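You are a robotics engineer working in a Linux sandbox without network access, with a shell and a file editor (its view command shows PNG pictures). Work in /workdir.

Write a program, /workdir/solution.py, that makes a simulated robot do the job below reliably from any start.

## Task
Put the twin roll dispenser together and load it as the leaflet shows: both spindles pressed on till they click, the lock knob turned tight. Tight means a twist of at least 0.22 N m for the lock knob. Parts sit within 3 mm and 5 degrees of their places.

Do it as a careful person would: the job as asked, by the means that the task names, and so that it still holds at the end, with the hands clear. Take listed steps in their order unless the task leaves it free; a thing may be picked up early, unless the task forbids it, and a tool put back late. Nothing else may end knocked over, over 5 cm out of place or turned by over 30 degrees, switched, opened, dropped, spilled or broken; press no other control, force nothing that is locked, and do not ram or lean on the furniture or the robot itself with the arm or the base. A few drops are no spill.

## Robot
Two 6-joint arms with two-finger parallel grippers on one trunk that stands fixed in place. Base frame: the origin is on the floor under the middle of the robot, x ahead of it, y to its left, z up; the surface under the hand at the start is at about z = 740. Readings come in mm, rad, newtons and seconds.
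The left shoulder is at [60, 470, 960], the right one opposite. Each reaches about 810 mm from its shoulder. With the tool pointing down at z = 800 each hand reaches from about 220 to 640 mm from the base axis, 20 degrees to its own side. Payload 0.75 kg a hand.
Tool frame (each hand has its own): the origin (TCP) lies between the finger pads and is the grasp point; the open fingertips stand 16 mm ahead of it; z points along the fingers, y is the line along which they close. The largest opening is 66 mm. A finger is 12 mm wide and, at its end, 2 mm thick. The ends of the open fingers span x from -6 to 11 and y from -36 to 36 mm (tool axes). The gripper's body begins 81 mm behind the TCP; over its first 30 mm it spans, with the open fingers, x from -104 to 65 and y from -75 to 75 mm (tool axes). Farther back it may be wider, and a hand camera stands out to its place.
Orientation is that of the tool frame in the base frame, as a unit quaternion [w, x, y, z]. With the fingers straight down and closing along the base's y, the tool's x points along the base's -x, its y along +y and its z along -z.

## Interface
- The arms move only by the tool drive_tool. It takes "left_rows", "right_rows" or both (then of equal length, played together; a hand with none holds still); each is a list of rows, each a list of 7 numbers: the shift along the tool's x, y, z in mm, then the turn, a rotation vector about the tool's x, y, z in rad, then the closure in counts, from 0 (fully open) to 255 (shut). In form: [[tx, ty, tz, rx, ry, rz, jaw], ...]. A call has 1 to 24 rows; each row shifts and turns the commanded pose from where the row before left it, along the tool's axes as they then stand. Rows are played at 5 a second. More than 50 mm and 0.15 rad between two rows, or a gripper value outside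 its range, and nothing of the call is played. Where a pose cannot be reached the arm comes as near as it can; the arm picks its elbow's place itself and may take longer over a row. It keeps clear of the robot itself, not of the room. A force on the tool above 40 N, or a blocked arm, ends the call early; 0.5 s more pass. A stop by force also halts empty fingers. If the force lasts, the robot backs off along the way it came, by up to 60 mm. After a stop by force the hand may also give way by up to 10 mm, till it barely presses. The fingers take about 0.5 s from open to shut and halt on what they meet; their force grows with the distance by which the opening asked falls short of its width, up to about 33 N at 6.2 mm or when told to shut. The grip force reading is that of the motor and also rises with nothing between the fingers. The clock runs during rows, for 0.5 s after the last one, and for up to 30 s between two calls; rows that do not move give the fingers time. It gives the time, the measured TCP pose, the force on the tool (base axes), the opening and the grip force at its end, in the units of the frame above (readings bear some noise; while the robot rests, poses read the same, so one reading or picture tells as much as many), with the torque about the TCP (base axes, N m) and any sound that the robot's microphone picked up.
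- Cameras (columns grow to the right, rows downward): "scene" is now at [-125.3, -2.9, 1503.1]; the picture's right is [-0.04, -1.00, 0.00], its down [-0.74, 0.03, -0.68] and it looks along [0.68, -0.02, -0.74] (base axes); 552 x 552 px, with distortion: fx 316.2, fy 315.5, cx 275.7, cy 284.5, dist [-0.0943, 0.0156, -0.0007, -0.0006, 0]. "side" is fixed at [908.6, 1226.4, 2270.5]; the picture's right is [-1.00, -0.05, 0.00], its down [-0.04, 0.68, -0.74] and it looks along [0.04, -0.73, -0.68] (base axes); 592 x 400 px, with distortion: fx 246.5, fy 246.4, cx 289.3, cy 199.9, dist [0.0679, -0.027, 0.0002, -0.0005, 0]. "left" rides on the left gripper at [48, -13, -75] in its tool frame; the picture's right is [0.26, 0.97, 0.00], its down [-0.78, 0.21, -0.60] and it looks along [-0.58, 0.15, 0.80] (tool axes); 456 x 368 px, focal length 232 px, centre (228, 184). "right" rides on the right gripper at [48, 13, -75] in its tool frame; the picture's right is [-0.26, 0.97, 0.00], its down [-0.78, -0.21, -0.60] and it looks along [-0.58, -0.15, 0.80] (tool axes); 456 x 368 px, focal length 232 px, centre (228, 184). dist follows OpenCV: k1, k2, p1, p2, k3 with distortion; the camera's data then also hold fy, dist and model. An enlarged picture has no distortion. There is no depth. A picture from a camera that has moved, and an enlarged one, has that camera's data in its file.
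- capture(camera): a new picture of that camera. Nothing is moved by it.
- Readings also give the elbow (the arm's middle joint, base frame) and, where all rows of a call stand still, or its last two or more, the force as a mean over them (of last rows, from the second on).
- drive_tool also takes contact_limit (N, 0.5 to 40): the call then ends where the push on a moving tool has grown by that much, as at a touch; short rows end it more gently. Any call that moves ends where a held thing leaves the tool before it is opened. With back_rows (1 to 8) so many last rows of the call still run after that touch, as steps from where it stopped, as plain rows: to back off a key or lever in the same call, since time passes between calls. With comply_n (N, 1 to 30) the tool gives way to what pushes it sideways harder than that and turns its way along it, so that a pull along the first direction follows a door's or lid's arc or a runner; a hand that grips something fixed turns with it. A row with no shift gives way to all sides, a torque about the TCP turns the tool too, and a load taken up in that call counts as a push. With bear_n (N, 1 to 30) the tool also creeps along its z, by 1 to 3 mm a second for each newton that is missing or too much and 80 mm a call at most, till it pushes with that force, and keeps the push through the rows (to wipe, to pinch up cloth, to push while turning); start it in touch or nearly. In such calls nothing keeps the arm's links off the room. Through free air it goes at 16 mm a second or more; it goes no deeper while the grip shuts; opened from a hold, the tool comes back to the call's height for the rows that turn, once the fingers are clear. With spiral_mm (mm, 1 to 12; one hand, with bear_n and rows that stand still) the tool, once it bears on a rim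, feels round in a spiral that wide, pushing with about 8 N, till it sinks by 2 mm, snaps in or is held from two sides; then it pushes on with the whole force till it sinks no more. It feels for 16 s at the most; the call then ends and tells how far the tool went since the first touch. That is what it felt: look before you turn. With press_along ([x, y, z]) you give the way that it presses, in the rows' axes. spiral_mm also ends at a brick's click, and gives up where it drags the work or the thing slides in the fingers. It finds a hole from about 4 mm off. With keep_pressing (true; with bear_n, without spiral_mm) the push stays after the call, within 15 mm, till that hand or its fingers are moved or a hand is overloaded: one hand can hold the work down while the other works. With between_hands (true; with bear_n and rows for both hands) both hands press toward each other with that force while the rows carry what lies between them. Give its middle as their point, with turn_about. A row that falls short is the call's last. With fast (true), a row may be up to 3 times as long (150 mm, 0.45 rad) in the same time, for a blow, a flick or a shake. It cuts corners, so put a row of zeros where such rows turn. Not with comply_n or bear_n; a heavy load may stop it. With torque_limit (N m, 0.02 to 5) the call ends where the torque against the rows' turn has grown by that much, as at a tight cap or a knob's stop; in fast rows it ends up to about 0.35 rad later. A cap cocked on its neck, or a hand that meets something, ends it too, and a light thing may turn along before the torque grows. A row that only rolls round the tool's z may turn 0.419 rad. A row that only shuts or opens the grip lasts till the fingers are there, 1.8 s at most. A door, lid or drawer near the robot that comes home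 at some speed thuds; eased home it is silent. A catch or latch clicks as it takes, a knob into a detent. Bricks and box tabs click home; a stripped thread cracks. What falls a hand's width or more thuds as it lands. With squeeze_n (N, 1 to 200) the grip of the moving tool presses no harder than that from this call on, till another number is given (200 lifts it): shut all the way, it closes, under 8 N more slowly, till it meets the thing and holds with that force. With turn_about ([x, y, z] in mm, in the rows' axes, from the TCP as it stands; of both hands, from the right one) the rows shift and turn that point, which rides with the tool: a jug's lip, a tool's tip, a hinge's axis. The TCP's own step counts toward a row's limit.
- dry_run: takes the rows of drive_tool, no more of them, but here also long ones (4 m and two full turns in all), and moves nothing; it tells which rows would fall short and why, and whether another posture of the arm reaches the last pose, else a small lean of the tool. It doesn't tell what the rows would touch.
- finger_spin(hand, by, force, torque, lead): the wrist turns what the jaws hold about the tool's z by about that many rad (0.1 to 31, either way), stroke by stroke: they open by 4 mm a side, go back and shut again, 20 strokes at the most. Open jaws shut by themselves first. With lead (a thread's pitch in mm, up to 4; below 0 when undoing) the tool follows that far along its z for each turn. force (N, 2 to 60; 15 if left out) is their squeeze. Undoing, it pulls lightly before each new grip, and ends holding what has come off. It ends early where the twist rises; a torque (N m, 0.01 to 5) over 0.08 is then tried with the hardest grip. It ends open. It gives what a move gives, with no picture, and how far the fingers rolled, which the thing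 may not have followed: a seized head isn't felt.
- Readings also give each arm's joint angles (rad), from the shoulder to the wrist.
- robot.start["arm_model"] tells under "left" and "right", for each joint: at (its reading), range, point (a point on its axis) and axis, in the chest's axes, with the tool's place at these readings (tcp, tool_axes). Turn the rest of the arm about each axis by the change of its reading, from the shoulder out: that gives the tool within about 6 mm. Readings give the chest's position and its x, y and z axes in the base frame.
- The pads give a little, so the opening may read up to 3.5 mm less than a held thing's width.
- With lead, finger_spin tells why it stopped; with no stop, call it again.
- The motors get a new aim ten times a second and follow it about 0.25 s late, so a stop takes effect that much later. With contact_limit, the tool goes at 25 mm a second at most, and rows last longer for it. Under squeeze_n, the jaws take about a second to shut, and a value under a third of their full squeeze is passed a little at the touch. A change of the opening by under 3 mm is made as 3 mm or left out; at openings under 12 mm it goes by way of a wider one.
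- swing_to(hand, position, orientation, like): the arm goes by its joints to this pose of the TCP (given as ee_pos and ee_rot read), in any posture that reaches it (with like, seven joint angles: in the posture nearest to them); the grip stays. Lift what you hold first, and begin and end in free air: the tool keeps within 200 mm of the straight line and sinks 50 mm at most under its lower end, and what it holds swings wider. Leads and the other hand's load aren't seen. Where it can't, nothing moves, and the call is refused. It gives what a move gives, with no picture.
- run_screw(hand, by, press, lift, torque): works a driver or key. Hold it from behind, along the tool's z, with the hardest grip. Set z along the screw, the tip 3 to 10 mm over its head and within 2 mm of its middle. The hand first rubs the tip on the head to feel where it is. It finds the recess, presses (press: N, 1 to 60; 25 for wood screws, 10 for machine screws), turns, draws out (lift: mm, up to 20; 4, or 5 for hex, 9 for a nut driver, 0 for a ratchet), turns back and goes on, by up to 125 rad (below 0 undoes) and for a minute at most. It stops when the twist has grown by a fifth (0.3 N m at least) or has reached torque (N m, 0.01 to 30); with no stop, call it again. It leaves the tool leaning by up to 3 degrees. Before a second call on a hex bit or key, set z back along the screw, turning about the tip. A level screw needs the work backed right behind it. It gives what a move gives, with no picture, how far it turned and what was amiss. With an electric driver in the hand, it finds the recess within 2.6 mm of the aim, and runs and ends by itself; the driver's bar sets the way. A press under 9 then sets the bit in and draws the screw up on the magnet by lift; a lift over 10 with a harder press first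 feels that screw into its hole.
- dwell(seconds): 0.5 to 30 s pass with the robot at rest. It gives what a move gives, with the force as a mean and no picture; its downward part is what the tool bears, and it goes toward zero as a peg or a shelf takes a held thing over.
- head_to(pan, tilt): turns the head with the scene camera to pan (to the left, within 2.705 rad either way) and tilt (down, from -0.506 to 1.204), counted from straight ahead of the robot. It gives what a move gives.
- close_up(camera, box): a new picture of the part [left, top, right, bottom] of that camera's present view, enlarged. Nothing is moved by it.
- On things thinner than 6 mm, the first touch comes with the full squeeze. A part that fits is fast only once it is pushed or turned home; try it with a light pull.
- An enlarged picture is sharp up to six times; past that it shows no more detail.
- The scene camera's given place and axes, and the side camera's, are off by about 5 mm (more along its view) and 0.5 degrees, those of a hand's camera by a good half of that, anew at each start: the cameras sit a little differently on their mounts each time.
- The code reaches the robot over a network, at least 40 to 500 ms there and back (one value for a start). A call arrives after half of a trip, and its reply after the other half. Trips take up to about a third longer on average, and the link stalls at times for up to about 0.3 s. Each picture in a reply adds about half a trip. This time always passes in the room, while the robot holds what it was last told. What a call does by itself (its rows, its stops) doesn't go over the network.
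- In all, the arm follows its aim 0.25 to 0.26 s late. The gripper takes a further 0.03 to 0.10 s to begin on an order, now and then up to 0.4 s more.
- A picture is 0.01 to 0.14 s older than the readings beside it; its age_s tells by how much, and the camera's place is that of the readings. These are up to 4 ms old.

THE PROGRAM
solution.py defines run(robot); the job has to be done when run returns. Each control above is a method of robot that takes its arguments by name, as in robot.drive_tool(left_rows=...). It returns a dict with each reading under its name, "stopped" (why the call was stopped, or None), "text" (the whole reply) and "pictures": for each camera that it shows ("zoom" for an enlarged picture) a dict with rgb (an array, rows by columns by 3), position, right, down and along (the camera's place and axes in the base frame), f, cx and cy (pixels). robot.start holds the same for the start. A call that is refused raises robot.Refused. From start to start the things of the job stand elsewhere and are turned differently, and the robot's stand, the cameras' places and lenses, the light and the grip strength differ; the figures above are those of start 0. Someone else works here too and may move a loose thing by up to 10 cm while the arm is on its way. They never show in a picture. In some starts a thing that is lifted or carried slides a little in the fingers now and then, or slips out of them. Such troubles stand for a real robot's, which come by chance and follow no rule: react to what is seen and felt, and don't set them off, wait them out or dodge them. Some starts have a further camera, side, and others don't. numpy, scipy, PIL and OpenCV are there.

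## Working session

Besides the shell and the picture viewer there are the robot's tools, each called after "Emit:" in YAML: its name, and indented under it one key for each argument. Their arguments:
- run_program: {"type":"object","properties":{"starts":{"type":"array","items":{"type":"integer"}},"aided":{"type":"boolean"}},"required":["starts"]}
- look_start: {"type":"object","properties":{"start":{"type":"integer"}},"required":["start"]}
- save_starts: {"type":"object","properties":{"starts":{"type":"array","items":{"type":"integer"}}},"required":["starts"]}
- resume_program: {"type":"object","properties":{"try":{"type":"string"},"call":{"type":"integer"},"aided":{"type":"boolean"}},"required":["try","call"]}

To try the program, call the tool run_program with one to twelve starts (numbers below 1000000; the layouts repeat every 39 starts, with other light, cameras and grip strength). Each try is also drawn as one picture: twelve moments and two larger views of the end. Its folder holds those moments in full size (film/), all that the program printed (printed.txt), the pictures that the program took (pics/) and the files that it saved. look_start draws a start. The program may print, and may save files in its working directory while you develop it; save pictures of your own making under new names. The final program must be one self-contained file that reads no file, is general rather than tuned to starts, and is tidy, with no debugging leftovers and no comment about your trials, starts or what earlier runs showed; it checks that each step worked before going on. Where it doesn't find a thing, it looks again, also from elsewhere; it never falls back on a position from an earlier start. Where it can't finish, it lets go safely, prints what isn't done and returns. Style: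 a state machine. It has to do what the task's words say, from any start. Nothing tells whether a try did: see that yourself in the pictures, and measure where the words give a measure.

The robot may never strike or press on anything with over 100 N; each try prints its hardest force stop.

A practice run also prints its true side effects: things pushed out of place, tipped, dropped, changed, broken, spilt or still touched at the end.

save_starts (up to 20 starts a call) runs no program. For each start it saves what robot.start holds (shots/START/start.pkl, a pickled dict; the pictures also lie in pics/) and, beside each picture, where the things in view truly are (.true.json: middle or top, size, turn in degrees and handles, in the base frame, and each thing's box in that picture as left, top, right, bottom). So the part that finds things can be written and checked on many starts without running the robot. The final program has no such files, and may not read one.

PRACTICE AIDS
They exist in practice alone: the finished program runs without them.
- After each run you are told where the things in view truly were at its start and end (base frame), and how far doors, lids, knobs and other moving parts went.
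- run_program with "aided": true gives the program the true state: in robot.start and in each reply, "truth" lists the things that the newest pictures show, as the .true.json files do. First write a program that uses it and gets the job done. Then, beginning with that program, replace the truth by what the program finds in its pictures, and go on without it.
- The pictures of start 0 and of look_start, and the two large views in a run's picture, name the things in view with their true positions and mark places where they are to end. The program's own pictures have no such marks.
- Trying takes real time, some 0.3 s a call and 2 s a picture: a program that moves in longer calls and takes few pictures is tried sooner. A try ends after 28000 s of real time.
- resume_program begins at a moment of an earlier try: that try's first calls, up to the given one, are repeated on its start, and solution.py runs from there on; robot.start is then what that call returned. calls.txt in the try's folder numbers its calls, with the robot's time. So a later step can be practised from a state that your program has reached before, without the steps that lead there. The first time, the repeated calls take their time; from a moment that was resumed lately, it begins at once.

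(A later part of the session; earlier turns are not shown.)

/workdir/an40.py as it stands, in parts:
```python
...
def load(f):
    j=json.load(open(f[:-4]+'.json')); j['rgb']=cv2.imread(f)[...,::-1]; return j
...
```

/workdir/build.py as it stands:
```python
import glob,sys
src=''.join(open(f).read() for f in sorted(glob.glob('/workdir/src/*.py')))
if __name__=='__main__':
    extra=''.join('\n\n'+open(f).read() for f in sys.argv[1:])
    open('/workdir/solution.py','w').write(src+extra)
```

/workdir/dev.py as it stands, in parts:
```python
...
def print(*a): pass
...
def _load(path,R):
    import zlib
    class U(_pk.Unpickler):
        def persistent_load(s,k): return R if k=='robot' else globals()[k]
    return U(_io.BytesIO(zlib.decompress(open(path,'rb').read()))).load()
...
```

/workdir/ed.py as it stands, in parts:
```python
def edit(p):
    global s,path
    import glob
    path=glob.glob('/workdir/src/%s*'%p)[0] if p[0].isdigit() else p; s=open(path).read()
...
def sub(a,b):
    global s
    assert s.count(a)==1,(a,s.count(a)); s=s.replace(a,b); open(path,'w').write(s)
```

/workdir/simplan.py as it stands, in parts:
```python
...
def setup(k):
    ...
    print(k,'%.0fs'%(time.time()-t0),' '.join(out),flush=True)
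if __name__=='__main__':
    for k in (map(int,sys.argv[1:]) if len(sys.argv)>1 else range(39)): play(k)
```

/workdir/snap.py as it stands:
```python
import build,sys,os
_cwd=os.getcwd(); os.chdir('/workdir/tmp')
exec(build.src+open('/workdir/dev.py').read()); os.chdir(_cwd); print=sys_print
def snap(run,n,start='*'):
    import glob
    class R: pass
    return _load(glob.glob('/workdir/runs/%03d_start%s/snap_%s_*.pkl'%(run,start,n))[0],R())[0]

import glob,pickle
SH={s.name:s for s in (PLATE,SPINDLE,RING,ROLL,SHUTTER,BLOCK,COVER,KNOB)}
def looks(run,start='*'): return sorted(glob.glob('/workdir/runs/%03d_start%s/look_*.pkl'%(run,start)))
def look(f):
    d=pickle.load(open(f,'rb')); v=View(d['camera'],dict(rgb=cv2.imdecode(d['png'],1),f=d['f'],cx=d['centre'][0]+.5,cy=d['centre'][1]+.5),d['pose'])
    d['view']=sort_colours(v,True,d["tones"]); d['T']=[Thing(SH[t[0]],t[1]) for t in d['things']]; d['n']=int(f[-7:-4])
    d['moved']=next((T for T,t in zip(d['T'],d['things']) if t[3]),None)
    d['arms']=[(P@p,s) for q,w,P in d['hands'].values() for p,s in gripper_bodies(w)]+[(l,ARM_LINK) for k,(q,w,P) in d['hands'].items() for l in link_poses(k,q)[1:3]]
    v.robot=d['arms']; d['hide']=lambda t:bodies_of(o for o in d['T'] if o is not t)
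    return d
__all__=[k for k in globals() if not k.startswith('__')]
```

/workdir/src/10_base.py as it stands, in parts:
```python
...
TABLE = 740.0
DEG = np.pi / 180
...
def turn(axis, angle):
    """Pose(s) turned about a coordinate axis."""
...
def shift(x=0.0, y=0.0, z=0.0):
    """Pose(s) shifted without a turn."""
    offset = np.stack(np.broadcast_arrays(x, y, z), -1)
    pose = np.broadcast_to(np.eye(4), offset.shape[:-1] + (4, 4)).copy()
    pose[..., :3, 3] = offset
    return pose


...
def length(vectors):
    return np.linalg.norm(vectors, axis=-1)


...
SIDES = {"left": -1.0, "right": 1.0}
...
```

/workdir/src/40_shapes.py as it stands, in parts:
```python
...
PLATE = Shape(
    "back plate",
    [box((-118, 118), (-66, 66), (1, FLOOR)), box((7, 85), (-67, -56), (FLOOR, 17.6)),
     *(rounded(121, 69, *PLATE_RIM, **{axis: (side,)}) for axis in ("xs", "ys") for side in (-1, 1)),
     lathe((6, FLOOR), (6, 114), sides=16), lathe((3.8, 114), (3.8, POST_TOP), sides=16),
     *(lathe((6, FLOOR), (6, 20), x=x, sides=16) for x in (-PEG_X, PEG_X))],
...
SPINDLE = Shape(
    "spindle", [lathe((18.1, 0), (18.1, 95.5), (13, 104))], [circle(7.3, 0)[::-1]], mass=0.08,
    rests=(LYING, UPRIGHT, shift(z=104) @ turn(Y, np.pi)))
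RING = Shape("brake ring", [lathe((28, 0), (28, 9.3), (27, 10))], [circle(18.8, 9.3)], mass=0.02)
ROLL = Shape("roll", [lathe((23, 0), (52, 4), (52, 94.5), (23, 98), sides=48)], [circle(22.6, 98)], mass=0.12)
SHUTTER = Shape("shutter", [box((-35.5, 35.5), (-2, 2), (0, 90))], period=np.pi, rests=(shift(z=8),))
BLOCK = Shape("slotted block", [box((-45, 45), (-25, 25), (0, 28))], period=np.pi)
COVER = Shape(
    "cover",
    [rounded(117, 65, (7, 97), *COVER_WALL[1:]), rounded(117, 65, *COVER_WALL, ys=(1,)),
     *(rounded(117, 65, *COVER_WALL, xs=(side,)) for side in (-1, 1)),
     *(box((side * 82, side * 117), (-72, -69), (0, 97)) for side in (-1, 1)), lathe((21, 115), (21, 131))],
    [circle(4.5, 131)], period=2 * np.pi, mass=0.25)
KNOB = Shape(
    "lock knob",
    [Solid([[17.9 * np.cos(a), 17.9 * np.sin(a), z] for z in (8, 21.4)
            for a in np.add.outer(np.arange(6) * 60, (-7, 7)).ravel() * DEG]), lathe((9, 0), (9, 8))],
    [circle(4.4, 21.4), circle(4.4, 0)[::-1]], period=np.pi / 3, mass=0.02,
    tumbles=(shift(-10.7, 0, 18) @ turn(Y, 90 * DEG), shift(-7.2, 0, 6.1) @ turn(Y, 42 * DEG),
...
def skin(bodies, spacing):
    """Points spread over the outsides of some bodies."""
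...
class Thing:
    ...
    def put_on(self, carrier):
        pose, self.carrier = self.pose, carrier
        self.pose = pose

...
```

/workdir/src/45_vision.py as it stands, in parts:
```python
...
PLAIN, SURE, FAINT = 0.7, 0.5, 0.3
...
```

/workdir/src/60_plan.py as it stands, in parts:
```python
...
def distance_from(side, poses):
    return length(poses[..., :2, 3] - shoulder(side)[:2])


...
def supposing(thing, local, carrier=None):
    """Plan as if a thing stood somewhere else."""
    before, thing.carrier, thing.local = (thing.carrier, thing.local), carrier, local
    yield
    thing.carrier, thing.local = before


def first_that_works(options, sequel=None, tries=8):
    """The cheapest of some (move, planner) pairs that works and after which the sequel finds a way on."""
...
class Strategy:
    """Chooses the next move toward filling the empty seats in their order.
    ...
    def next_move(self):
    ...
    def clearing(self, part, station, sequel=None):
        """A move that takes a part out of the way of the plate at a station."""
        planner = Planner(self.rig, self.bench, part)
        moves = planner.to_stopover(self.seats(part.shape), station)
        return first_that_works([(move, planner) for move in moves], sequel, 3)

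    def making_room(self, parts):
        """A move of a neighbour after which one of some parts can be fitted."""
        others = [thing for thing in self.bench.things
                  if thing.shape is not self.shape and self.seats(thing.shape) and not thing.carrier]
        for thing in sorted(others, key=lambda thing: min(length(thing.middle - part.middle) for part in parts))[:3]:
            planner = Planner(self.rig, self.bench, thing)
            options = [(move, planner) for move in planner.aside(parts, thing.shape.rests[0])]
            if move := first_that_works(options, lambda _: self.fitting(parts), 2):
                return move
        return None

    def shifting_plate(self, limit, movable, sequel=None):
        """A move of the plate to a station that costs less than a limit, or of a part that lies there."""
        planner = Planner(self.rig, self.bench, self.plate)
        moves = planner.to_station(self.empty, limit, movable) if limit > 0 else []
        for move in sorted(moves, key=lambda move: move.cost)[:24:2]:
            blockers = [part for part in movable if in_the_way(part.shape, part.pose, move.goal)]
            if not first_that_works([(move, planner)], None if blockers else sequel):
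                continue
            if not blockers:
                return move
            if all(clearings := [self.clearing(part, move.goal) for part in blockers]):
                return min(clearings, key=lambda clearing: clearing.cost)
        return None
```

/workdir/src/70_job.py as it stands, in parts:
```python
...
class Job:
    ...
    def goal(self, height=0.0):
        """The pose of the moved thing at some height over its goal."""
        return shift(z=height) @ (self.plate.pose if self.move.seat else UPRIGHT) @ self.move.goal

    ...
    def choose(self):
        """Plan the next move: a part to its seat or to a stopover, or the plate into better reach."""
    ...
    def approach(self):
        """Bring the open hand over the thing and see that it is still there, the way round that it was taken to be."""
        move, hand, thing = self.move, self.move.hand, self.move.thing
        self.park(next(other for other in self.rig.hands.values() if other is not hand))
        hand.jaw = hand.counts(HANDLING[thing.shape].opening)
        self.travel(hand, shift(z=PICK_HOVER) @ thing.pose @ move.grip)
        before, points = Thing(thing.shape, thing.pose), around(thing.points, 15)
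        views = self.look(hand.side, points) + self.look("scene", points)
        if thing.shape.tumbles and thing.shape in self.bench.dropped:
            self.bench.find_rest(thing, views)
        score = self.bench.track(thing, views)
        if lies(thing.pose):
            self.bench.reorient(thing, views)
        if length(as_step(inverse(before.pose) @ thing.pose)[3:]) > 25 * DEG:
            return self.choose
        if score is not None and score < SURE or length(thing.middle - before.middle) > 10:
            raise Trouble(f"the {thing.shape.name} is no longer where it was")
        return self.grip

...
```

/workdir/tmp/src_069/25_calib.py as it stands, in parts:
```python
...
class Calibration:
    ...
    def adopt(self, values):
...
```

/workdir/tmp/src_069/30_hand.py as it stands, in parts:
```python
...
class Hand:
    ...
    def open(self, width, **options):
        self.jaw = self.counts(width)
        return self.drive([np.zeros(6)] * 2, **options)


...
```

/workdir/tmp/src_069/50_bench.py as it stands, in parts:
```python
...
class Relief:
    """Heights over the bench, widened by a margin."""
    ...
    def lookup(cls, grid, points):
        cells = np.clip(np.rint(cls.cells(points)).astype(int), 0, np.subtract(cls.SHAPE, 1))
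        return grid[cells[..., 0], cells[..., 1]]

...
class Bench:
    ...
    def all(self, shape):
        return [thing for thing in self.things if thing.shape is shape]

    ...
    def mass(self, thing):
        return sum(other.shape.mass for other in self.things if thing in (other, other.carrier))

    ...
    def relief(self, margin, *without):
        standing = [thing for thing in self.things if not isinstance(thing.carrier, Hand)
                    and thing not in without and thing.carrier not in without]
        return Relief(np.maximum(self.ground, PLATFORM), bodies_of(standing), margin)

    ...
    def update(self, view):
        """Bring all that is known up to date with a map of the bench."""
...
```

```bash
cd /workdir && cat ed.py && cat > e.py <<'E'
from ed import *
edit('60')
sub('''    before, thing.carrier, thing.local = (thing.carrier, thing.local), carrier, local
    yield
    thing.carrier, thing.local = before
''','''    before, thing.carrier, thing.local = (thing.carrier, thing.local), carrier, local
    try:
        yield
    finally:
        thing.carrier, thing.local = before
''')
sub('''    def making_room(self, parts):''','''    def clearing_all(self, parts, station):
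        """The first of the moves that take some parts out of the way; some may have to go before others can."""
        moves = [move for part in parts if (move := self.clearing(part, station))]
        stuck = [part for part in parts if all(move.thing is not part for move in moves)]
        with contextlib.ExitStack() as stack:
            for move in moves:
                stack.enter_context(supposing(move.thing, move.goal))
            if not moves or stuck and not self.clearing_all(stuck, station):
                return None
        return min(moves, key=lambda move: move.cost)

    def making_room(self, parts):''')
sub('''            if not blockers:
                return move
            if all(clearings := [self.clearing(part, move.goal) for part in blockers]):
                return min(clearings, key=lambda clearing: clearing.cost)
        return None''','''            if first := self.clearing_all(blockers, move.goal) if blockers else move:
                return first
        return None''')
edit('70')
sub('''        if score is not None and score < SURE or length(thing.middle - before.middle) > 10:
            raise''','''        if score is not None and score < FAINT and thing.mishaps and thing.shape not in (PLATE, SHUTTER):
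            self.bench.things.remove(thing)
        if score is not None and score < SURE or length(thing.middle - before.middle) > 10:
            raise''')
E
python3 e.py && python3 build.py dev.py && cat > an79.py <<'E'
from snap import *
import pickle
out=[]
for f in sorted(glob.glob('runs/06[4-7]_start*/snap_*_choose.pkl')+glob.glob('runs/071_start*/snap_*_choose.pkl')):
    n=int(f.split('snap_')[1].split('_')[0])
    if n>70 or any(o[0]==f.split('/')[1] for o in out): continue
    try: J=_load(f,type('R',(),{})())[0]
    except Exception as e: print(f,e); continue
    out.append((f.split('/')[1],J.rig.calibration.values.copy()))
print(len(out),out[0][1].shape)
pickle.dump([o[1] for o in out],open('tmp/cals.pkl','wb'))
E
python3 an79.py; cat src/25_calib*
```

```text
def edit(p):
    global s,path
    import glob
    path=glob.glob('/workdir/src/%s*'%p)[0] if p[0].isdigit() else p; s=open(path).read()
def rep(a,b,new):
    global s
    assert s.count(a)==1,(a,s.count(a))
    i=s.index(a); j=s.index(b,i) if b else len(s); s=s[:i]+new+s[j:]; open(path,'w').write(s)
def sub(a,b):
    global s
    assert s.count(a)==1,(a,s.count(a)); s=s.replace(a,b); open(path,'w').write(s)
60 (42,)


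# -------------------------------------------------------------- calibration

class Calibration:
    """How far the cameras and the arms truly are from where they are read.

    The scene camera has a pose error. Each arm has a mount error, an offset in
    each joint and a pose error of its camera. All of them are fitted to the
    bench grain as the hand cameras see it from several postures.
    """

    SCENE_SPREAD = np.array([4, 4, 6, 0.008, 0.008, 0.008])
    ARM_SPREAD = np.array([4, 4, 4, 0.008, 0.008, 1e-4,
                           0.02, 0.015, 0.015, 0.04, 0.04, 0.04,
                           2.5, 2.5, 2.5, 0.004, 0.004, 0.004])

    def __init__(self):
        self.sightings = []
        self.adopt(np.zeros(42))

    def adopt(self, values):
        self.values = values
        self.scene = nudge(values[:6] * self.SCENE_SPREAD)
        self.mount, self.offsets, self.camera = {}, {}, {}
        for side, part in zip(SIDES, values[6:].reshape(2, -1) * self.ARM_SPREAD):
            place = shift(*shoulder(side))
            self.mount[side] = place @ nudge(part[:6]) @ inverse(place)
            self.offsets[side] = part[6:12]
            self.camera[side] = nudge(part[12:])

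    def tool(self, side, q):
        """True tool pose(s) at read joint angles."""
        return self.mount[side] @ tool_pose(side, q + self.offsets[side])

    def joints(self, side, pose):
        """Joint readings at which the tool truly has this pose."""
        return joints_for(side, inverse(self.mount[side]) @ pose) - self.offsets[side]

    def camera_pose(self, camera, given, q=None):
        """True pose of a camera whose pose is given as read."""
        if camera == "scene":
            return given @ self.scene
        return self.tool(camera, q) @ inverse(tool_pose(camera, q)) @ given @ self.camera[camera]

    def add(self, view, given, q, matches, scene_pose):
        """Note the grain matches of a hand view against a map drawn from scene_pose."""
        pixels, points = (m[::len(m) // 50 + 1] for m in matches)
        self.sightings.append((view.camera, q, inverse(tool_pose(view.camera, q)) @ given,
                               (pixels - view.centre) / view.f, carry(inverse(scene_pose), points)))

    def knows(self, side):
        return sum(sighting[0] == side for sighting in self.sightings) >= 6

    def solve(self, scene_given):
        """Fit all errors to the sightings."""
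        def misses(values):
            self.adopt(values)
            scene = self.camera_pose("scene", scene_given)
            out = [values]
            for side, q, on_tool, flat, rays in self.sightings:
                points = hit_level(scene[:3, 3], rays @ scene[:3, :3].T, TABLE)
                local = carry(inverse(self.tool(side, q) @ on_tool @ self.camera[side]), points)
                out.append(((local[:, :2] / local[:, 2:] - flat) * 500).ravel())
            return np.concatenate(out)

        fit = least_squares(misses, self.values, max_nfev=5)
        self.adopt(least_squares(misses, fit.x, loss="soft_l1", f_scale=2.0, max_nfev=4).x)
```

```bash
cd /workdir && cat > stress.py <<'E'
# offline planner under perturbation: python3 stress.py seed0 seed1
import simplan as S, sys, pickle, time, warnings
warnings.simplefilter('ignore')
globals().update({k:v for k,v in vars(S).items() if not k.startswith('__')})
CALS=pickle.load(open('tmp/cals.pkl','rb'))
def clear(J,t,gap=8):
    B=J.bench; grp=[t]+[o for o in B.things if o.carrier is t]
    if t.shape is BLOCK: grp+=[s for s in B.all(SHUTTER) if not s.carrier]
    free=(B.relief(gap,*grp).heights<=TABLE)&B.top
    return Relief.lookup(free,skin(t.bodies,12)).all()
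def nudge_thing(J,t,d,a):
    B=J.bench; grp=[t]+([s for s in B.all(SHUTTER) if not s.carrier] if t.shape is BLOCK else [])
    old=[g.pose for g in grp]; c=t.middle*(1,1,0); M=shift(*c+(*d,0))@turn(Z,a)@shift(*-c)
    for g in grp: g.pose=M@g.pose
    if clear(J,t) and min(distance_from(s,t.pose) for s in SIDES)<720: return True
    for g,p in zip(grp,old): g.pose=p
def perturbed(seed):
    rng=np.random.default_rng(seed); J=setup(seed%39); J.rig.calibration.adopt(CALS[rng.integers(len(CALS))])
    for t in J.bench.things:
        if t.shape is not SHUTTER: nudge_thing(J,t,rng.normal(0,2,2),rng.normal(0,1)*DEG)
    return J,rng
def play(seed,stop=None):
    J,rng=perturbed(seed); out=[]; t0=time.time(); when=set(rng.integers(0,12,2)); slip=rng.integers(0,16)
    for n in range(34):
        if not J.empty: break
        if n==stop: return J
        try:
            J.choose()
            if n in when and J.move.thing.shape is not SHUTTER:
                for _ in range(20):
                    a=rng.uniform(0,7)
                    if nudge_thing(J,J.move.thing,rng.uniform(30,100)*np.array([np.cos(a),np.sin(a)]),rng.normal(0,10)*DEG): out.append('~'); J.move.thing.mishaps+=1; J.choose(); break
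        except Trouble as e: out.append('FAIL@%d '%n+str(e)); break
        m=J.move; t=m.thing
        ab={PLATE:'P',SPINDLE:'s',RING:'r',ROLL:'R',SHUTTER:'Sh',COVER:'C',KNOB:'k'}[t.shape]
        d='%s%s'%(ab,'<' if m.hand.side=='left' else '>')+('%.0f'%m.cost if m.cost>2.5 else '')
        if not m.seat: d='['+d+' %d,%d'%tuple(m.goal[:2,3])+']'
        if t.shape is PLATE and J.bench.mass(t)>.5: d+='M%.2f'%J.bench.mass(t)
        out.append(d); t.put_on(J.plate if m.seat else None); t.pose=J.goal()
        if m.seat: m.seat.part=t
        else: t.pose=shift(*rng.normal(0,2,2))@t.pose
    else: out.append('FAIL loop')
    print(seed,'L%d'%(seed%39),'%.0fs'%(time.time()-t0),'n%d'%n,' '.join(out),flush=True)
    return J
if __name__=='__main__':
    a=list(map(int,sys.argv[1:]))
    for k in (range(*a) if len(a)>1 else a): play(k)
E
cat > st.sh <<'E'
export OMP_NUM_THREADS=1 OPENBLAS_NUM_THREADS=1; cd /workdir
(python3 stress.py $1 $2 2 > tmp/s1.txt 2>&1 &  python3 stress.py $(($1+1)) $2 2 > tmp/s2.txt 2>&1; wait)
E
cat > an78.py <<'E'
from snap import *
for n in (58,282):
    J=_load('/workdir/runs/071_start274/snap_%d_choose.pkl'%n,type('R',(),{})())[0]
    t0=_tm.time(); m=Strategy(J.rig,J.bench,J.empty).next_move(); print(m and (m.thing.shape.name,m.goal[:2,3],m.cost),_tm.time()-t0)
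E
sed -i 's/^from snap import \*/from snap import *\nimport time as _tm/' an78.py; python3 an78.py 2>&1 | tail -3; nohup bash st.sh 0 234 > /dev/null 2>&1 &
```

```text
('roll', array([375., 435.]), np.float64(3.000103578013944)) 4.6801533699035645
('roll', array([330., 330.]), np.float64(3.000081379827731)) 2.623819589614868
```

Emit:
run_program:
  starts: [274,277,278,279,280,281,282,283,284,285,286,287]
  aided: true

```text
start 274: the program ran to its end; ended at 1281 s after 679 calls; force stops 0; side effects: none; picture: runs/072_start274/film.png
truly, at the start (base frame, mm): back plate middle [520.0, 25.0, 811.0], turned 82.0 degrees; dispenser cover middle [501.0, -299.0, 805.0], turned -84.0 degrees; shutter middle [345.0, -176.0, 793.0], turned -96.0 degrees; brake ring middle [302.0, 332.0, 745.0], turned -131.0 degrees; pink toilet roll middle [336.0, 61.0, 789.0], turned -127.0 degrees; brake ring middle [501.0, 523.0, 745.0], turned -30.0 degrees; pink toilet roll middle [508.0, 354.0, 789.0], turned -130.0 degrees; lock knob middle [350.0, -79.0, 751.0], turned 71.0 degrees; roll spindle middle [463.0, 215.0, 758.0], turned 23.0 degrees; roll spindle middle [325.0, 217.0, 758.0], turned -90.0 degrees; slotted block middle [345.0, -176.0, 754.0], turned -96.0 degrees
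truly, at the end (base frame, mm): back plate middle [348.0, 72.0, 811.0], turned -87.0 degrees; dispenser cover middle [348.0, 72.0, 809.0], turned -87.0 degrees; shutter middle [290.0, 23.0, 789.0], turned 93.0 degrees; brake ring middle [351.0, 8.0, 749.0], turned -10.0 degrees; pink toilet roll middle [353.0, 8.0, 803.0], turned -97.0 degrees; brake ring middle [344.0, 135.0, 749.0], turned -87.0 degrees; pink toilet roll middle [345.0, 135.0, 803.0], turned 172.0 degrees; lock knob middle [348.0, 72.0, 886.0], turned -157.0 degrees; roll spindle middle [351.0, 9.0, 796.0], turned -140.0 degrees; roll spindle middle [345.0, 135.0, 796.0], turned 9.0 degrees
end 679 calls 1280s sim 1242s real seated 9

start 277: the program ran to its end; ended at 1197 s after 645 calls; force stops 0; side effects: none; picture: runs/072_start277/film.png
truly, at the start (base frame, mm): back plate middle [549.0, -70.0, 811.0], turned 96.0 degrees; dispenser cover middle [432.0, -428.0, 805.0], turned 176.0 degrees; shutter middle [329.0, -268.0, 793.0], turned -63.0 degrees; brake ring middle [328.0, 204.0, 745.0], turned 128.0 degrees; pink toilet roll middle [478.0, 160.0, 789.0], turned 13.0 degrees; brake ring middle [376.0, 440.0, 745.0], turned -142.0 degrees; pink toilet roll middle [635.0, 364.0, 789.0], turned 24.0 degrees; lock knob middle [618.0, -283.0, 751.0], turned 163.0 degrees; roll spindle middle [325.0, 15.0, 758.0], turned 61.0 degrees; roll spindle middle [328.0, -113.0, 758.0], turned -80.0 degrees; slotted block middle [329.0, -268.0, 754.0], turned -63.0 degrees
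truly, at the end (base frame, mm): back plate middle [348.0, -25.0, 811.0], turned -85.0 degrees; dispenser cover middle [349.0, -26.0, 809.0], turned -85.0 degrees; shutter middle [291.0, -78.0, 789.0], turned -85.0 degrees; brake ring middle [354.0, -89.0, 749.0], turned -62.0 degrees; pink toilet roll middle [355.0, -88.0, 803.0], turned -141.0 degrees; brake ring middle [342.0, 37.0, 749.0], turned 168.0 degrees; pink toilet roll middle [341.0, 36.0, 803.0], turned -104.0 degrees; lock knob middle [348.0, -25.0, 886.0], turned -106.0 degrees; roll spindle middle [354.0, -88.0, 796.0], turned -150.0 degrees
end 645 calls 1196s sim 1169s real seated 9

start 278: the program ran to its end; ended at 1270 s after 591 calls; force stops 0; side effects: none; picture: runs/072_start278/film.png
truly, at the start (base frame, mm): back plate middle [490.0, -29.0, 811.0], turned -87.0 degrees; dispenser cover middle [603.0, -399.0, 805.0], turned 1.0 degrees; shutter middle [338.0, -304.0, 793.0], turned -108.0 degrees; brake ring middle [349.0, 274.0, 745.0], turned 87.0 degrees; pink toilet roll middle [461.0, 196.0, 789.0], turned -79.0 degrees; brake ring middle [334.0, 168.0, 745.0], turned -18.0 degrees; pink toilet roll middle [518.0, 363.0, 789.0], turned -98.0 degrees; lock knob middle [322.0, -423.0, 751.0], turned -43.0 degrees; roll spindle middle [355.0, 67.0, 758.0], turned 125.0 degrees; roll spindle middle [334.0, -93.0, 758.0], turned 110.0 degrees; slotted block middle [338.0, -304.0, 754.0], turned -108.0 degrees
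truly, at the end (base frame, mm): back plate middle [390.0, -53.0, 811.0], turned -176.0 degrees; dispenser cover middle [390.0, -53.0, 809.0], turned -176.0 degrees; shutter middle [340.0, 4.0, 789.0], turned 4.0 degrees; brake ring middle [453.0, -48.0, 749.0], turned -89.0 degrees; pink toilet roll middle [327.0, -60.0, 803.0], turned -1.0 degrees; brake ring middle [327.0, -57.0, 749.0], turned -60.0 degrees; pink toilet roll middle [451.0, -48.0, 803.0], turned -156.0 degrees; lock knob middle [390.0, -53.0, 886.0], turned -116.0 degrees; roll spindle middle [327.0, -58.0, 796.0], turned 169.0 degrees; roll spindle middle [453.0, -48.0, 796.0], turned -27.0 degrees
end 591 calls 1268s sim 1262s real seated 9

start 279: the program ran to its end; ended at 1352 s after 715 calls; force stops 0; side effects: none; picture: runs/072_start279/film.png
truly, at the start (base frame, mm): back plate middle [437.0, -133.0, 811.0], turned -87.0 degrees; dispenser cover middle [623.0, -477.0, 805.0], turned 153.0 degrees; shutter middle [379.0, -375.0, 793.0], turned -107.0 degrees; brake ring middle [418.0, 306.0, 745.0], turned -64.0 degrees; pink toilet roll middle [618.0, 144.0, 789.0], turned -81.0 degrees; brake ring middle [338.0, 72.0, 745.0], turned 87.0 degrees; pink toilet roll middle [555.0, 295.0, 789.0], turned 18.0 degrees; lock knob middle [311.0, -280.0, 751.0], turned 39.0 degrees; roll spindle middle [600.0, -173.0, 758.0], turned 63.0 degrees; roll spindle middle [592.0, 4.0, 758.0], turned 74.0 degrees; slotted block middle [379.0, -375.0, 754.0], turned -107.0 degrees
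truly, at the end (base frame, mm): back plate middle [389.0, -40.0, 811.0], turned -88.0 degrees; dispenser cover middle [390.0, -40.0, 809.0], turned -88.0 degrees; shutter middle [330.0, -89.0, 789.0], turned -88.0 degrees; brake ring middle [386.0, 22.0, 749.0], turned -77.0 degrees; pink toilet roll middle [389.0, 22.0, 803.0], turned 102.0 degrees; brake ring middle [392.0, -103.0, 749.0], turned -46.0 degrees; pink toilet roll middle [392.0, -105.0, 803.0], turned -101.0 degrees; lock knob middle [389.0, -40.0, 886.0], turned -120.0 degrees; roll spindle middle [391.0, -103.0, 796.0], turned -162.0 degrees; roll spindle middle [386.0, 23.0, 796.0], turned -95.0 degrees
TROUBLE the brake ring is no longer where it was
end 715 calls 1351s sim 1326s real seated 9

start 280: the program ran to its end; ended at 1423 s after 672 calls; force stops 0; side effects: none; picture: runs/072_start280/film.png
truly, at the start (base frame, mm): back plate middle [467.0, -77.0, 811.0], turned -83.0 degrees; dispenser cover middle [564.0, -379.0, 805.0], turned -13.0 degrees; shutter middle [299.0, -291.0, 793.0], turned -127.0 degrees; brake ring middle [302.0, 58.0, 745.0], turned -43.0 degrees; pink toilet roll middle [536.0, 151.0, 789.0], turned -17.0 degrees; brake ring middle [328.0, 311.0, 745.0], turned 60.0 degrees; pink toilet roll middle [739.0, 298.0, 789.0], turned -83.0 degrees; lock knob middle [387.0, -410.0, 751.0], turned 112.0 degrees; roll spindle middle [365.0, 176.0, 758.0], turned -28.0 degrees; roll spindle middle [495.0, 320.0, 758.0], turned -56.0 degrees; slotted block middle [299.0, -291.0, 754.0], turned -127.0 degrees
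truly, at the end (base frame, mm): back plate middle [351.0, -29.0, 811.0], turned -83.0 degrees; dispenser cover middle [351.0, -29.0, 809.0], turned -83.0 degrees; shutter middle [296.0, -83.0, 789.0], turned -83.0 degrees; pink toilet roll middle [361.0, -91.0, 803.0], turned -13.0 degrees; brake ring middle [359.0, -91.0, 749.0], turned 140.0 degrees; pink toilet roll middle [344.0, 34.0, 803.0], turned 3.0 degrees; lock knob middle [351.0, -29.0, 886.0], turned 167.0 degrees; roll spindle middle [343.0, 33.0, 796.0], turned 30.0 degrees; roll spindle middle [359.0, -92.0, 796.0], turned -128.0 degrees
end 672 calls 1421s sim 1332s real seated 9

start 281: the program ran to its end; ended at 1212 s after 659 calls; force stops 0; side effects: none; picture: runs/072_start281/film.png
truly, at the start (base frame, mm): back plate middle [538.0, -211.0, 811.0], turned 81.0 degrees; dispenser cover middle [523.0, -522.0, 805.0], turned 97.0 degrees; shutter middle [355.0, -356.0, 793.0], turned -87.0 degrees; brake ring middle [368.0, 192.0, 745.0], turned -138.0 degrees; pink toilet roll middle [475.0, 47.0, 789.0], turned -161.0 degrees; brake ring middle [294.0, -8.0, 745.0], turned 168.0 degrees; pink toilet roll middle [489.0, 243.0, 789.0], turned 107.0 degrees; lock knob middle [285.0, -388.0, 751.0], turned -46.0 degrees; roll spindle middle [343.0, 319.0, 758.0], turned -118.0 degrees; roll spindle middle [360.0, -237.0, 758.0], turned 149.0 degrees; slotted block middle [355.0, -356.0, 754.0], turned -87.0 degrees
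truly, at the end (base frame, mm): back plate middle [331.0, 25.0, 811.0], turned -87.0 degrees; dispenser cover middle [330.0, 25.0, 809.0], turned -87.0 degrees; shutter middle [272.0, -23.0, 789.0], turned 93.0 degrees; brake ring middle [327.0, 88.0, 749.0], turned -91.0 degrees; pink toilet roll middle [325.0, 87.0, 803.0], turned 87.0 degrees; brake ring middle [334.0, -37.0, 749.0], turned 89.0 degrees; pink toilet roll middle [334.0, -40.0, 803.0], turned 138.0 degrees; lock knob middle [331.0, 25.0, 886.0], turned 11.0 degrees; roll spindle middle [328.0, 88.0, 796.0], turned 34.0 degrees; roll spindle middle [334.0, -38.0, 796.0], turned -27.0 degrees; slotted block middle [354.0, -356.0, 754.0], turned -87.0 degrees
end 659 calls 1212s sim 1199s real seated 9

start 282: the program ran to its end; ended at 1148 s after 647 calls; force stops 0; side effects: none; picture: runs/072_start282/film.png
truly, at the start (base frame, mm): back plate middle [583.0, -27.0, 811.0], turned 105.0 degrees; dispenser cover middle [556.0, -342.0, 805.0], turned -93.0 degrees; shutter middle [417.0, -237.0, 793.0], turned -99.0 degrees; brake ring middle [359.0, 72.0, 745.0], turned -32.0 degrees; pink toilet roll middle [494.0, 230.0, 789.0], turned 84.0 degrees; brake ring middle [575.0, 467.0, 745.0], turned 85.0 degrees; pink toilet roll middle [679.0, 294.0, 789.0], turned 160.0 degrees; lock knob middle [330.0, -229.0, 751.0], turned -162.0 degrees; roll spindle middle [414.0, -96.0, 758.0], turned -61.0 degrees; roll spindle middle [374.0, 319.0, 758.0], turned -71.0 degrees; slotted block middle [417.0, -237.0, 754.0], turned -99.0 degrees
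truly, at the end (base frame, mm): back plate middle [444.0, -75.0, 811.0], turned -16.0 degrees; dispenser cover middle [444.0, -75.0, 809.0], turned -16.0 degrees; shutter middle [472.0, -147.0, 789.0], turned 164.0 degrees; brake ring middle [505.0, -93.0, 749.0], turned -17.0 degrees; pink toilet roll middle [386.0, -59.0, 803.0], turned 9.0 degrees; brake ring middle [383.0, -58.0, 749.0], turned 85.0 degrees; pink toilet roll middle [505.0, -92.0, 803.0], turned -112.0 degrees; lock knob middle [444.0, -75.0, 886.0], turned -126.0 degrees; roll spindle middle [505.0, -92.0, 796.0], turned -54.0 degrees; roll spindle middle [383.0, -58.0, 796.0], turned 149.0 degrees
end 647 calls 1147s sim 1149s real seated 9

start 283: the program ran to its end; ended at 1946 s after 1082 calls; force stops 0; side effects: none; picture: runs/072_start283/film.png
truly, at the start (base frame, mm): back plate middle [503.0, 52.0, 811.0], turned -98.0 degrees; dispenser cover middle [574.0, -307.0, 805.0], turned -21.0 degrees; shutter middle [371.0, -195.0, 793.0], turned -105.0 degrees; brake ring middle [325.0, 133.0, 745.0], turned 69.0 degrees; pink toilet roll middle [560.0, 269.0, 789.0], turned 96.0 degrees; brake ring middle [413.0, 428.0, 745.0], turned -80.0 degrees; pink toilet roll middle [534.0, 471.0, 789.0], turned 98.0 degrees; lock knob middle [281.0, -198.0, 751.0], turned 142.0 degrees; roll spindle middle [333.0, -51.0, 758.0], turned 96.0 degrees; roll spindle middle [414.0, 314.0, 758.0], turned -48.0 degrees; slotted block middle [371.0, -195.0, 754.0], turned -105.0 degrees
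truly, at the end (base frame, mm): back plate middle [405.0, -40.0, 811.0], turned -176.0 degrees; dispenser cover middle [405.0, -41.0, 809.0], turned -176.0 degrees; shutter middle [356.0, 21.0, 789.0], turned 4.0 degrees; pink toilet roll middle [343.0, -47.0, 803.0], turned -178.0 degrees; pink toilet roll middle [467.0, -38.0, 803.0], turned 26.0 degrees; lock knob middle [405.0, -40.0, 886.0], turned -75.0 degrees; roll spindle middle [342.0, -44.0, 796.0], turned 141.0 degrees; roll spindle middle [468.0, -36.0, 796.0], turned 54.0 degrees
TROUBLE the shutter does not find its slot
TROUBLE the shutter does not find its slot
TROUBLE the shutter does not stand in its slot
TROUBLE the shutter does not stand in its slot
end 1082 calls 1946s sim 2070s real seated 9

start 284: the program ran to its end; ended at 1289 s after 675 calls; force stops 0; side effects: none; picture: runs/072_start284/film.png
truly, at the start (base frame, mm): back plate middle [556.0, -72.0, 811.0], turned 175.0 degrees; dispenser cover middle [445.0, -435.0, 805.0], turned -86.0 degrees; shutter middle [429.0, -238.0, 793.0], turned -77.0 degrees; brake ring middle [348.0, 350.0, 745.0], turned -145.0 degrees; pink toilet roll middle [422.0, 184.0, 789.0], turned -169.0 degrees; brake ring middle [428.0, 490.0, 745.0], turned 75.0 degrees; pink toilet roll middle [569.0, 444.0, 789.0], turned -15.0 degrees; lock knob middle [329.0, -160.0, 751.0], turned -167.0 degrees; roll spindle middle [353.0, 44.0, 758.0], turned 111.0 degrees; roll spindle middle [551.0, 165.0, 758.0], turned 132.0 degrees; slotted block middle [429.0, -238.0, 754.0], turned -77.0 degrees
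truly, at the end (base frame, mm): back plate middle [399.0, 59.0, 811.0], turned -95.0 degrees; dispenser cover middle [399.0, 58.0, 809.0], turned -95.0 degrees; shutter middle [334.0, 18.0, 789.0], turned 85.0 degrees; brake ring middle [393.0, -4.0, 749.0], turned 149.0 degrees; pink toilet roll middle [393.0, -5.0, 803.0], turned -97.0 degrees; brake ring middle [405.0, 121.0, 749.0], turned 115.0 degrees; pink toilet roll middle [403.0, 119.0, 803.0], turned -166.0 degrees; lock knob middle [399.0, 59.0, 886.0], turned 138.0 degrees; roll spindle middle [393.0, -4.0, 796.0], turned -93.0 degrees; roll spindle middle [404.0, 121.0, 796.0], turned 25.0 degrees
TROUBLE the spindle is no longer where it was
end 675 calls 1288s sim 1288s real seated 9

start 285: the program ran to its end; ended at 1220 s after 650 calls; force stops 0; side effects: none; picture: runs/072_start285/film.png
truly, at the start (base frame, mm): back plate middle [494.0, -78.0, 811.0], turned -89.0 degrees; dispenser cover middle [511.0, -462.0, 805.0], turned -79.0 degrees; shutter middle [364.0, -320.0, 793.0], turned -88.0 degrees; brake ring middle [288.0, 151.0, 745.0], turned -76.0 degrees; pink toilet roll middle [447.0, 161.0, 789.0], turned 165.0 degrees; brake ring middle [338.0, -5.0, 745.0], turned 23.0 degrees; pink toilet roll middle [401.0, 340.0, 789.0], turned 94.0 degrees; lock knob middle [287.0, -318.0, 751.0], turned -95.0 degrees; roll spindle middle [332.0, -136.0, 758.0], turned 168.0 degrees; roll spindle middle [582.0, 329.0, 758.0], turned -162.0 degrees; slotted block middle [364.0, -320.0, 754.0], turned -88.0 degrees
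truly, at the end (base frame, mm): back plate middle [390.0, -54.0, 811.0], turned -178.0 degrees; dispenser cover middle [390.0, -54.0, 809.0], turned -177.0 degrees; shutter middle [342.0, 6.0, 789.0], turned -178.0 degrees; pink toilet roll middle [451.0, -52.0, 803.0], turned 133.0 degrees; pink toilet roll middle [326.0, -59.0, 803.0], turned 109.0 degrees; lock knob middle [390.0, -54.0, 886.0], turned 63.0 degrees; roll spindle middle [327.0, -57.0, 796.0], turned -179.0 degrees; roll spindle middle [453.0, -51.0, 796.0], turned -13.0 degrees
end 650 calls 1219s sim 1192s real seated 9

start 286: the program ran to its end; ended at 1336 s after 634 calls; force stops 0; side effects: none; picture: runs/072_start286/film.png
truly, at the start (base frame, mm): back plate middle [506.0, -104.0, 811.0], turned 3.0 degrees; dispenser cover middle [546.0, -376.0, 805.0], turned -108.0 degrees; shutter middle [302.0, -147.0, 793.0], turned -92.0 degrees; brake ring middle [299.0, 256.0, 745.0], turned 21.0 degrees; pink toilet roll middle [565.0, 99.0, 789.0], turned 88.0 degrees; brake ring middle [403.0, 142.0, 745.0], turned -128.0 degrees; pink toilet roll middle [664.0, 280.0, 789.0], turned -85.0 degrees; lock knob middle [297.0, -305.0, 751.0], turned -131.0 degrees; roll spindle middle [493.0, 358.0, 758.0], turned -93.0 degrees; roll spindle middle [297.0, 101.0, 758.0], turned 67.0 degrees; slotted block middle [302.0, -147.0, 754.0], turned -92.0 degrees
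truly, at the end (base frame, mm): back plate middle [392.0, -25.0, 811.0], turned -48.0 degrees; dispenser cover middle [392.0, -24.0, 809.0], turned -47.0 degrees; shutter middle [378.0, -101.0, 789.0], turned -47.0 degrees; brake ring middle [350.0, 22.0, 749.0], turned 63.0 degrees; pink toilet roll middle [435.0, -70.0, 803.0], turned -126.0 degrees; brake ring middle [435.0, -72.0, 749.0], turned -175.0 degrees; pink toilet roll middle [350.0, 24.0, 803.0], turned -29.0 degrees; lock knob middle [392.0, -25.0, 886.0], turned -53.0 degrees; roll spindle middle [435.0, -71.0, 796.0], turned -77.0 degrees; roll spindle middle [350.0, 22.0, 796.0], turned 26.0 degrees
end 634 calls 1334s sim 1260s real seated 9

start 287: the program ran to its end; ended at 1347 s after 673 calls; force stops 0; side effects: none; picture: runs/072_start287/film.png
truly, at the start (base frame, mm): back plate middle [562.0, -170.0, 811.0], turned -177.0 degrees; dispenser cover middle [590.0, -569.0, 805.0], turned -1.0 degrees; shutter middle [516.0, -425.0, 793.0], turned -112.0 degrees; brake ring middle [433.0, 72.0, 745.0], turned 154.0 degrees; pink toilet roll middle [565.0, 22.0, 789.0], turned 25.0 degrees; brake ring middle [654.0, 159.0, 745.0], turned 31.0 degrees; pink toilet roll middle [471.0, 225.0, 789.0], turned 24.0 degrees; lock knob middle [414.0, -326.0, 751.0], turned 52.0 degrees; roll spindle middle [398.0, -39.0, 758.0], turned -156.0 degrees; roll spindle middle [344.0, -132.0, 758.0], turned -70.0 degrees; slotted block middle [516.0, -425.0, 754.0], turned -112.0 degrees
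truly, at the end (base frame, mm): back plate middle [385.0, -37.0, 811.0], turned -80.0 degrees; dispenser cover middle [384.0, -37.0, 809.0], turned -80.0 degrees; shutter middle [334.0, -93.0, 789.0], turned -80.0 degrees; pink toilet roll middle [374.0, 24.0, 803.0], turned 4.0 degrees; brake ring middle [373.0, 25.0, 749.0], turned -94.0 degrees; pink toilet roll middle [395.0, -99.0, 803.0], turned -58.0 degrees; lock knob middle [385.0, -37.0, 886.0], turned -56.0 degrees; roll spindle middle [374.0, 25.0, 796.0], turned 40.0 degrees; roll spindle middle [396.0, -99.0, 796.0], turned -80.0 degrees
end 673 calls 1346s sim 1359s real seated 9
```

```bash
cd /workdir; cat tmp/s1.txt tmp/s2.txt | wc -l; grep -hE "FAIL|Error|Traceback" tmp/s1.txt tmp/s2.txt | cut -c1-300; cat tmp/s1.txt tmp/s2.txt | awk '{print $4}' | sort | uniq -c | tr '\n' ' '; python3 brief.py 072 283 | cut -c1-400
```

```text
32
Traceback (most recent call last):
TypeError: sort_colours() missing 1 required positional argument: 'wood_tones'
Traceback (most recent call last):
TypeError: sort_colours() missing 1 required positional argument: 'wood_tones'
     12        2 (range(*a)       2 1       2 18,       2 23,       2 47,       2 8,       2 9,       2 b.outline_top(an24.smap(k));       2 call       2 when=set(rng.integers(0,12,2)); == 072_start283

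58  plate L [465. 90.] 15.6 19->19:
82  plate L [465. 90.] 15.1 25->25:
109  spindle L 1.6 37->54:..
146  spindle L [394. 690.03] 4.3 5->5:
171  spindle L 1.4 45->45:..
204  ring L 0.3 0->0 rise 6:..
249  ring L 0.4 0->0 rise 6:..
295  roll L 1.0 0->0 rise 26:..
333  knob R [ 570. -465.] 3.0 0->0:
359  plate L [390. -45.] 4.8 25->25:
383  roll L 1.0 0->0 rise 26:..
424  shutter R 1.2 10->9:.......................... <<TROUBLE the shutter does not find its slot>>........................... <<TROUBLE the shutter does not find its slot>>......................... <<TROUBLE the shutter does not find its slot>>........................ <<TROUBLE the shutter does not find its slot>>................... <<TROUBLE the shutter does not find its slot>>.......... <<TROUBL
916  cover R 0.9 29->29:...
965  knob R 0.0 0->0: thread s s s s s s s ! 1056 stopped in row 8 (right hand): the torque grew by  tighten <<end 1082 calls 1946s sim 2070s real seated 9>>
```

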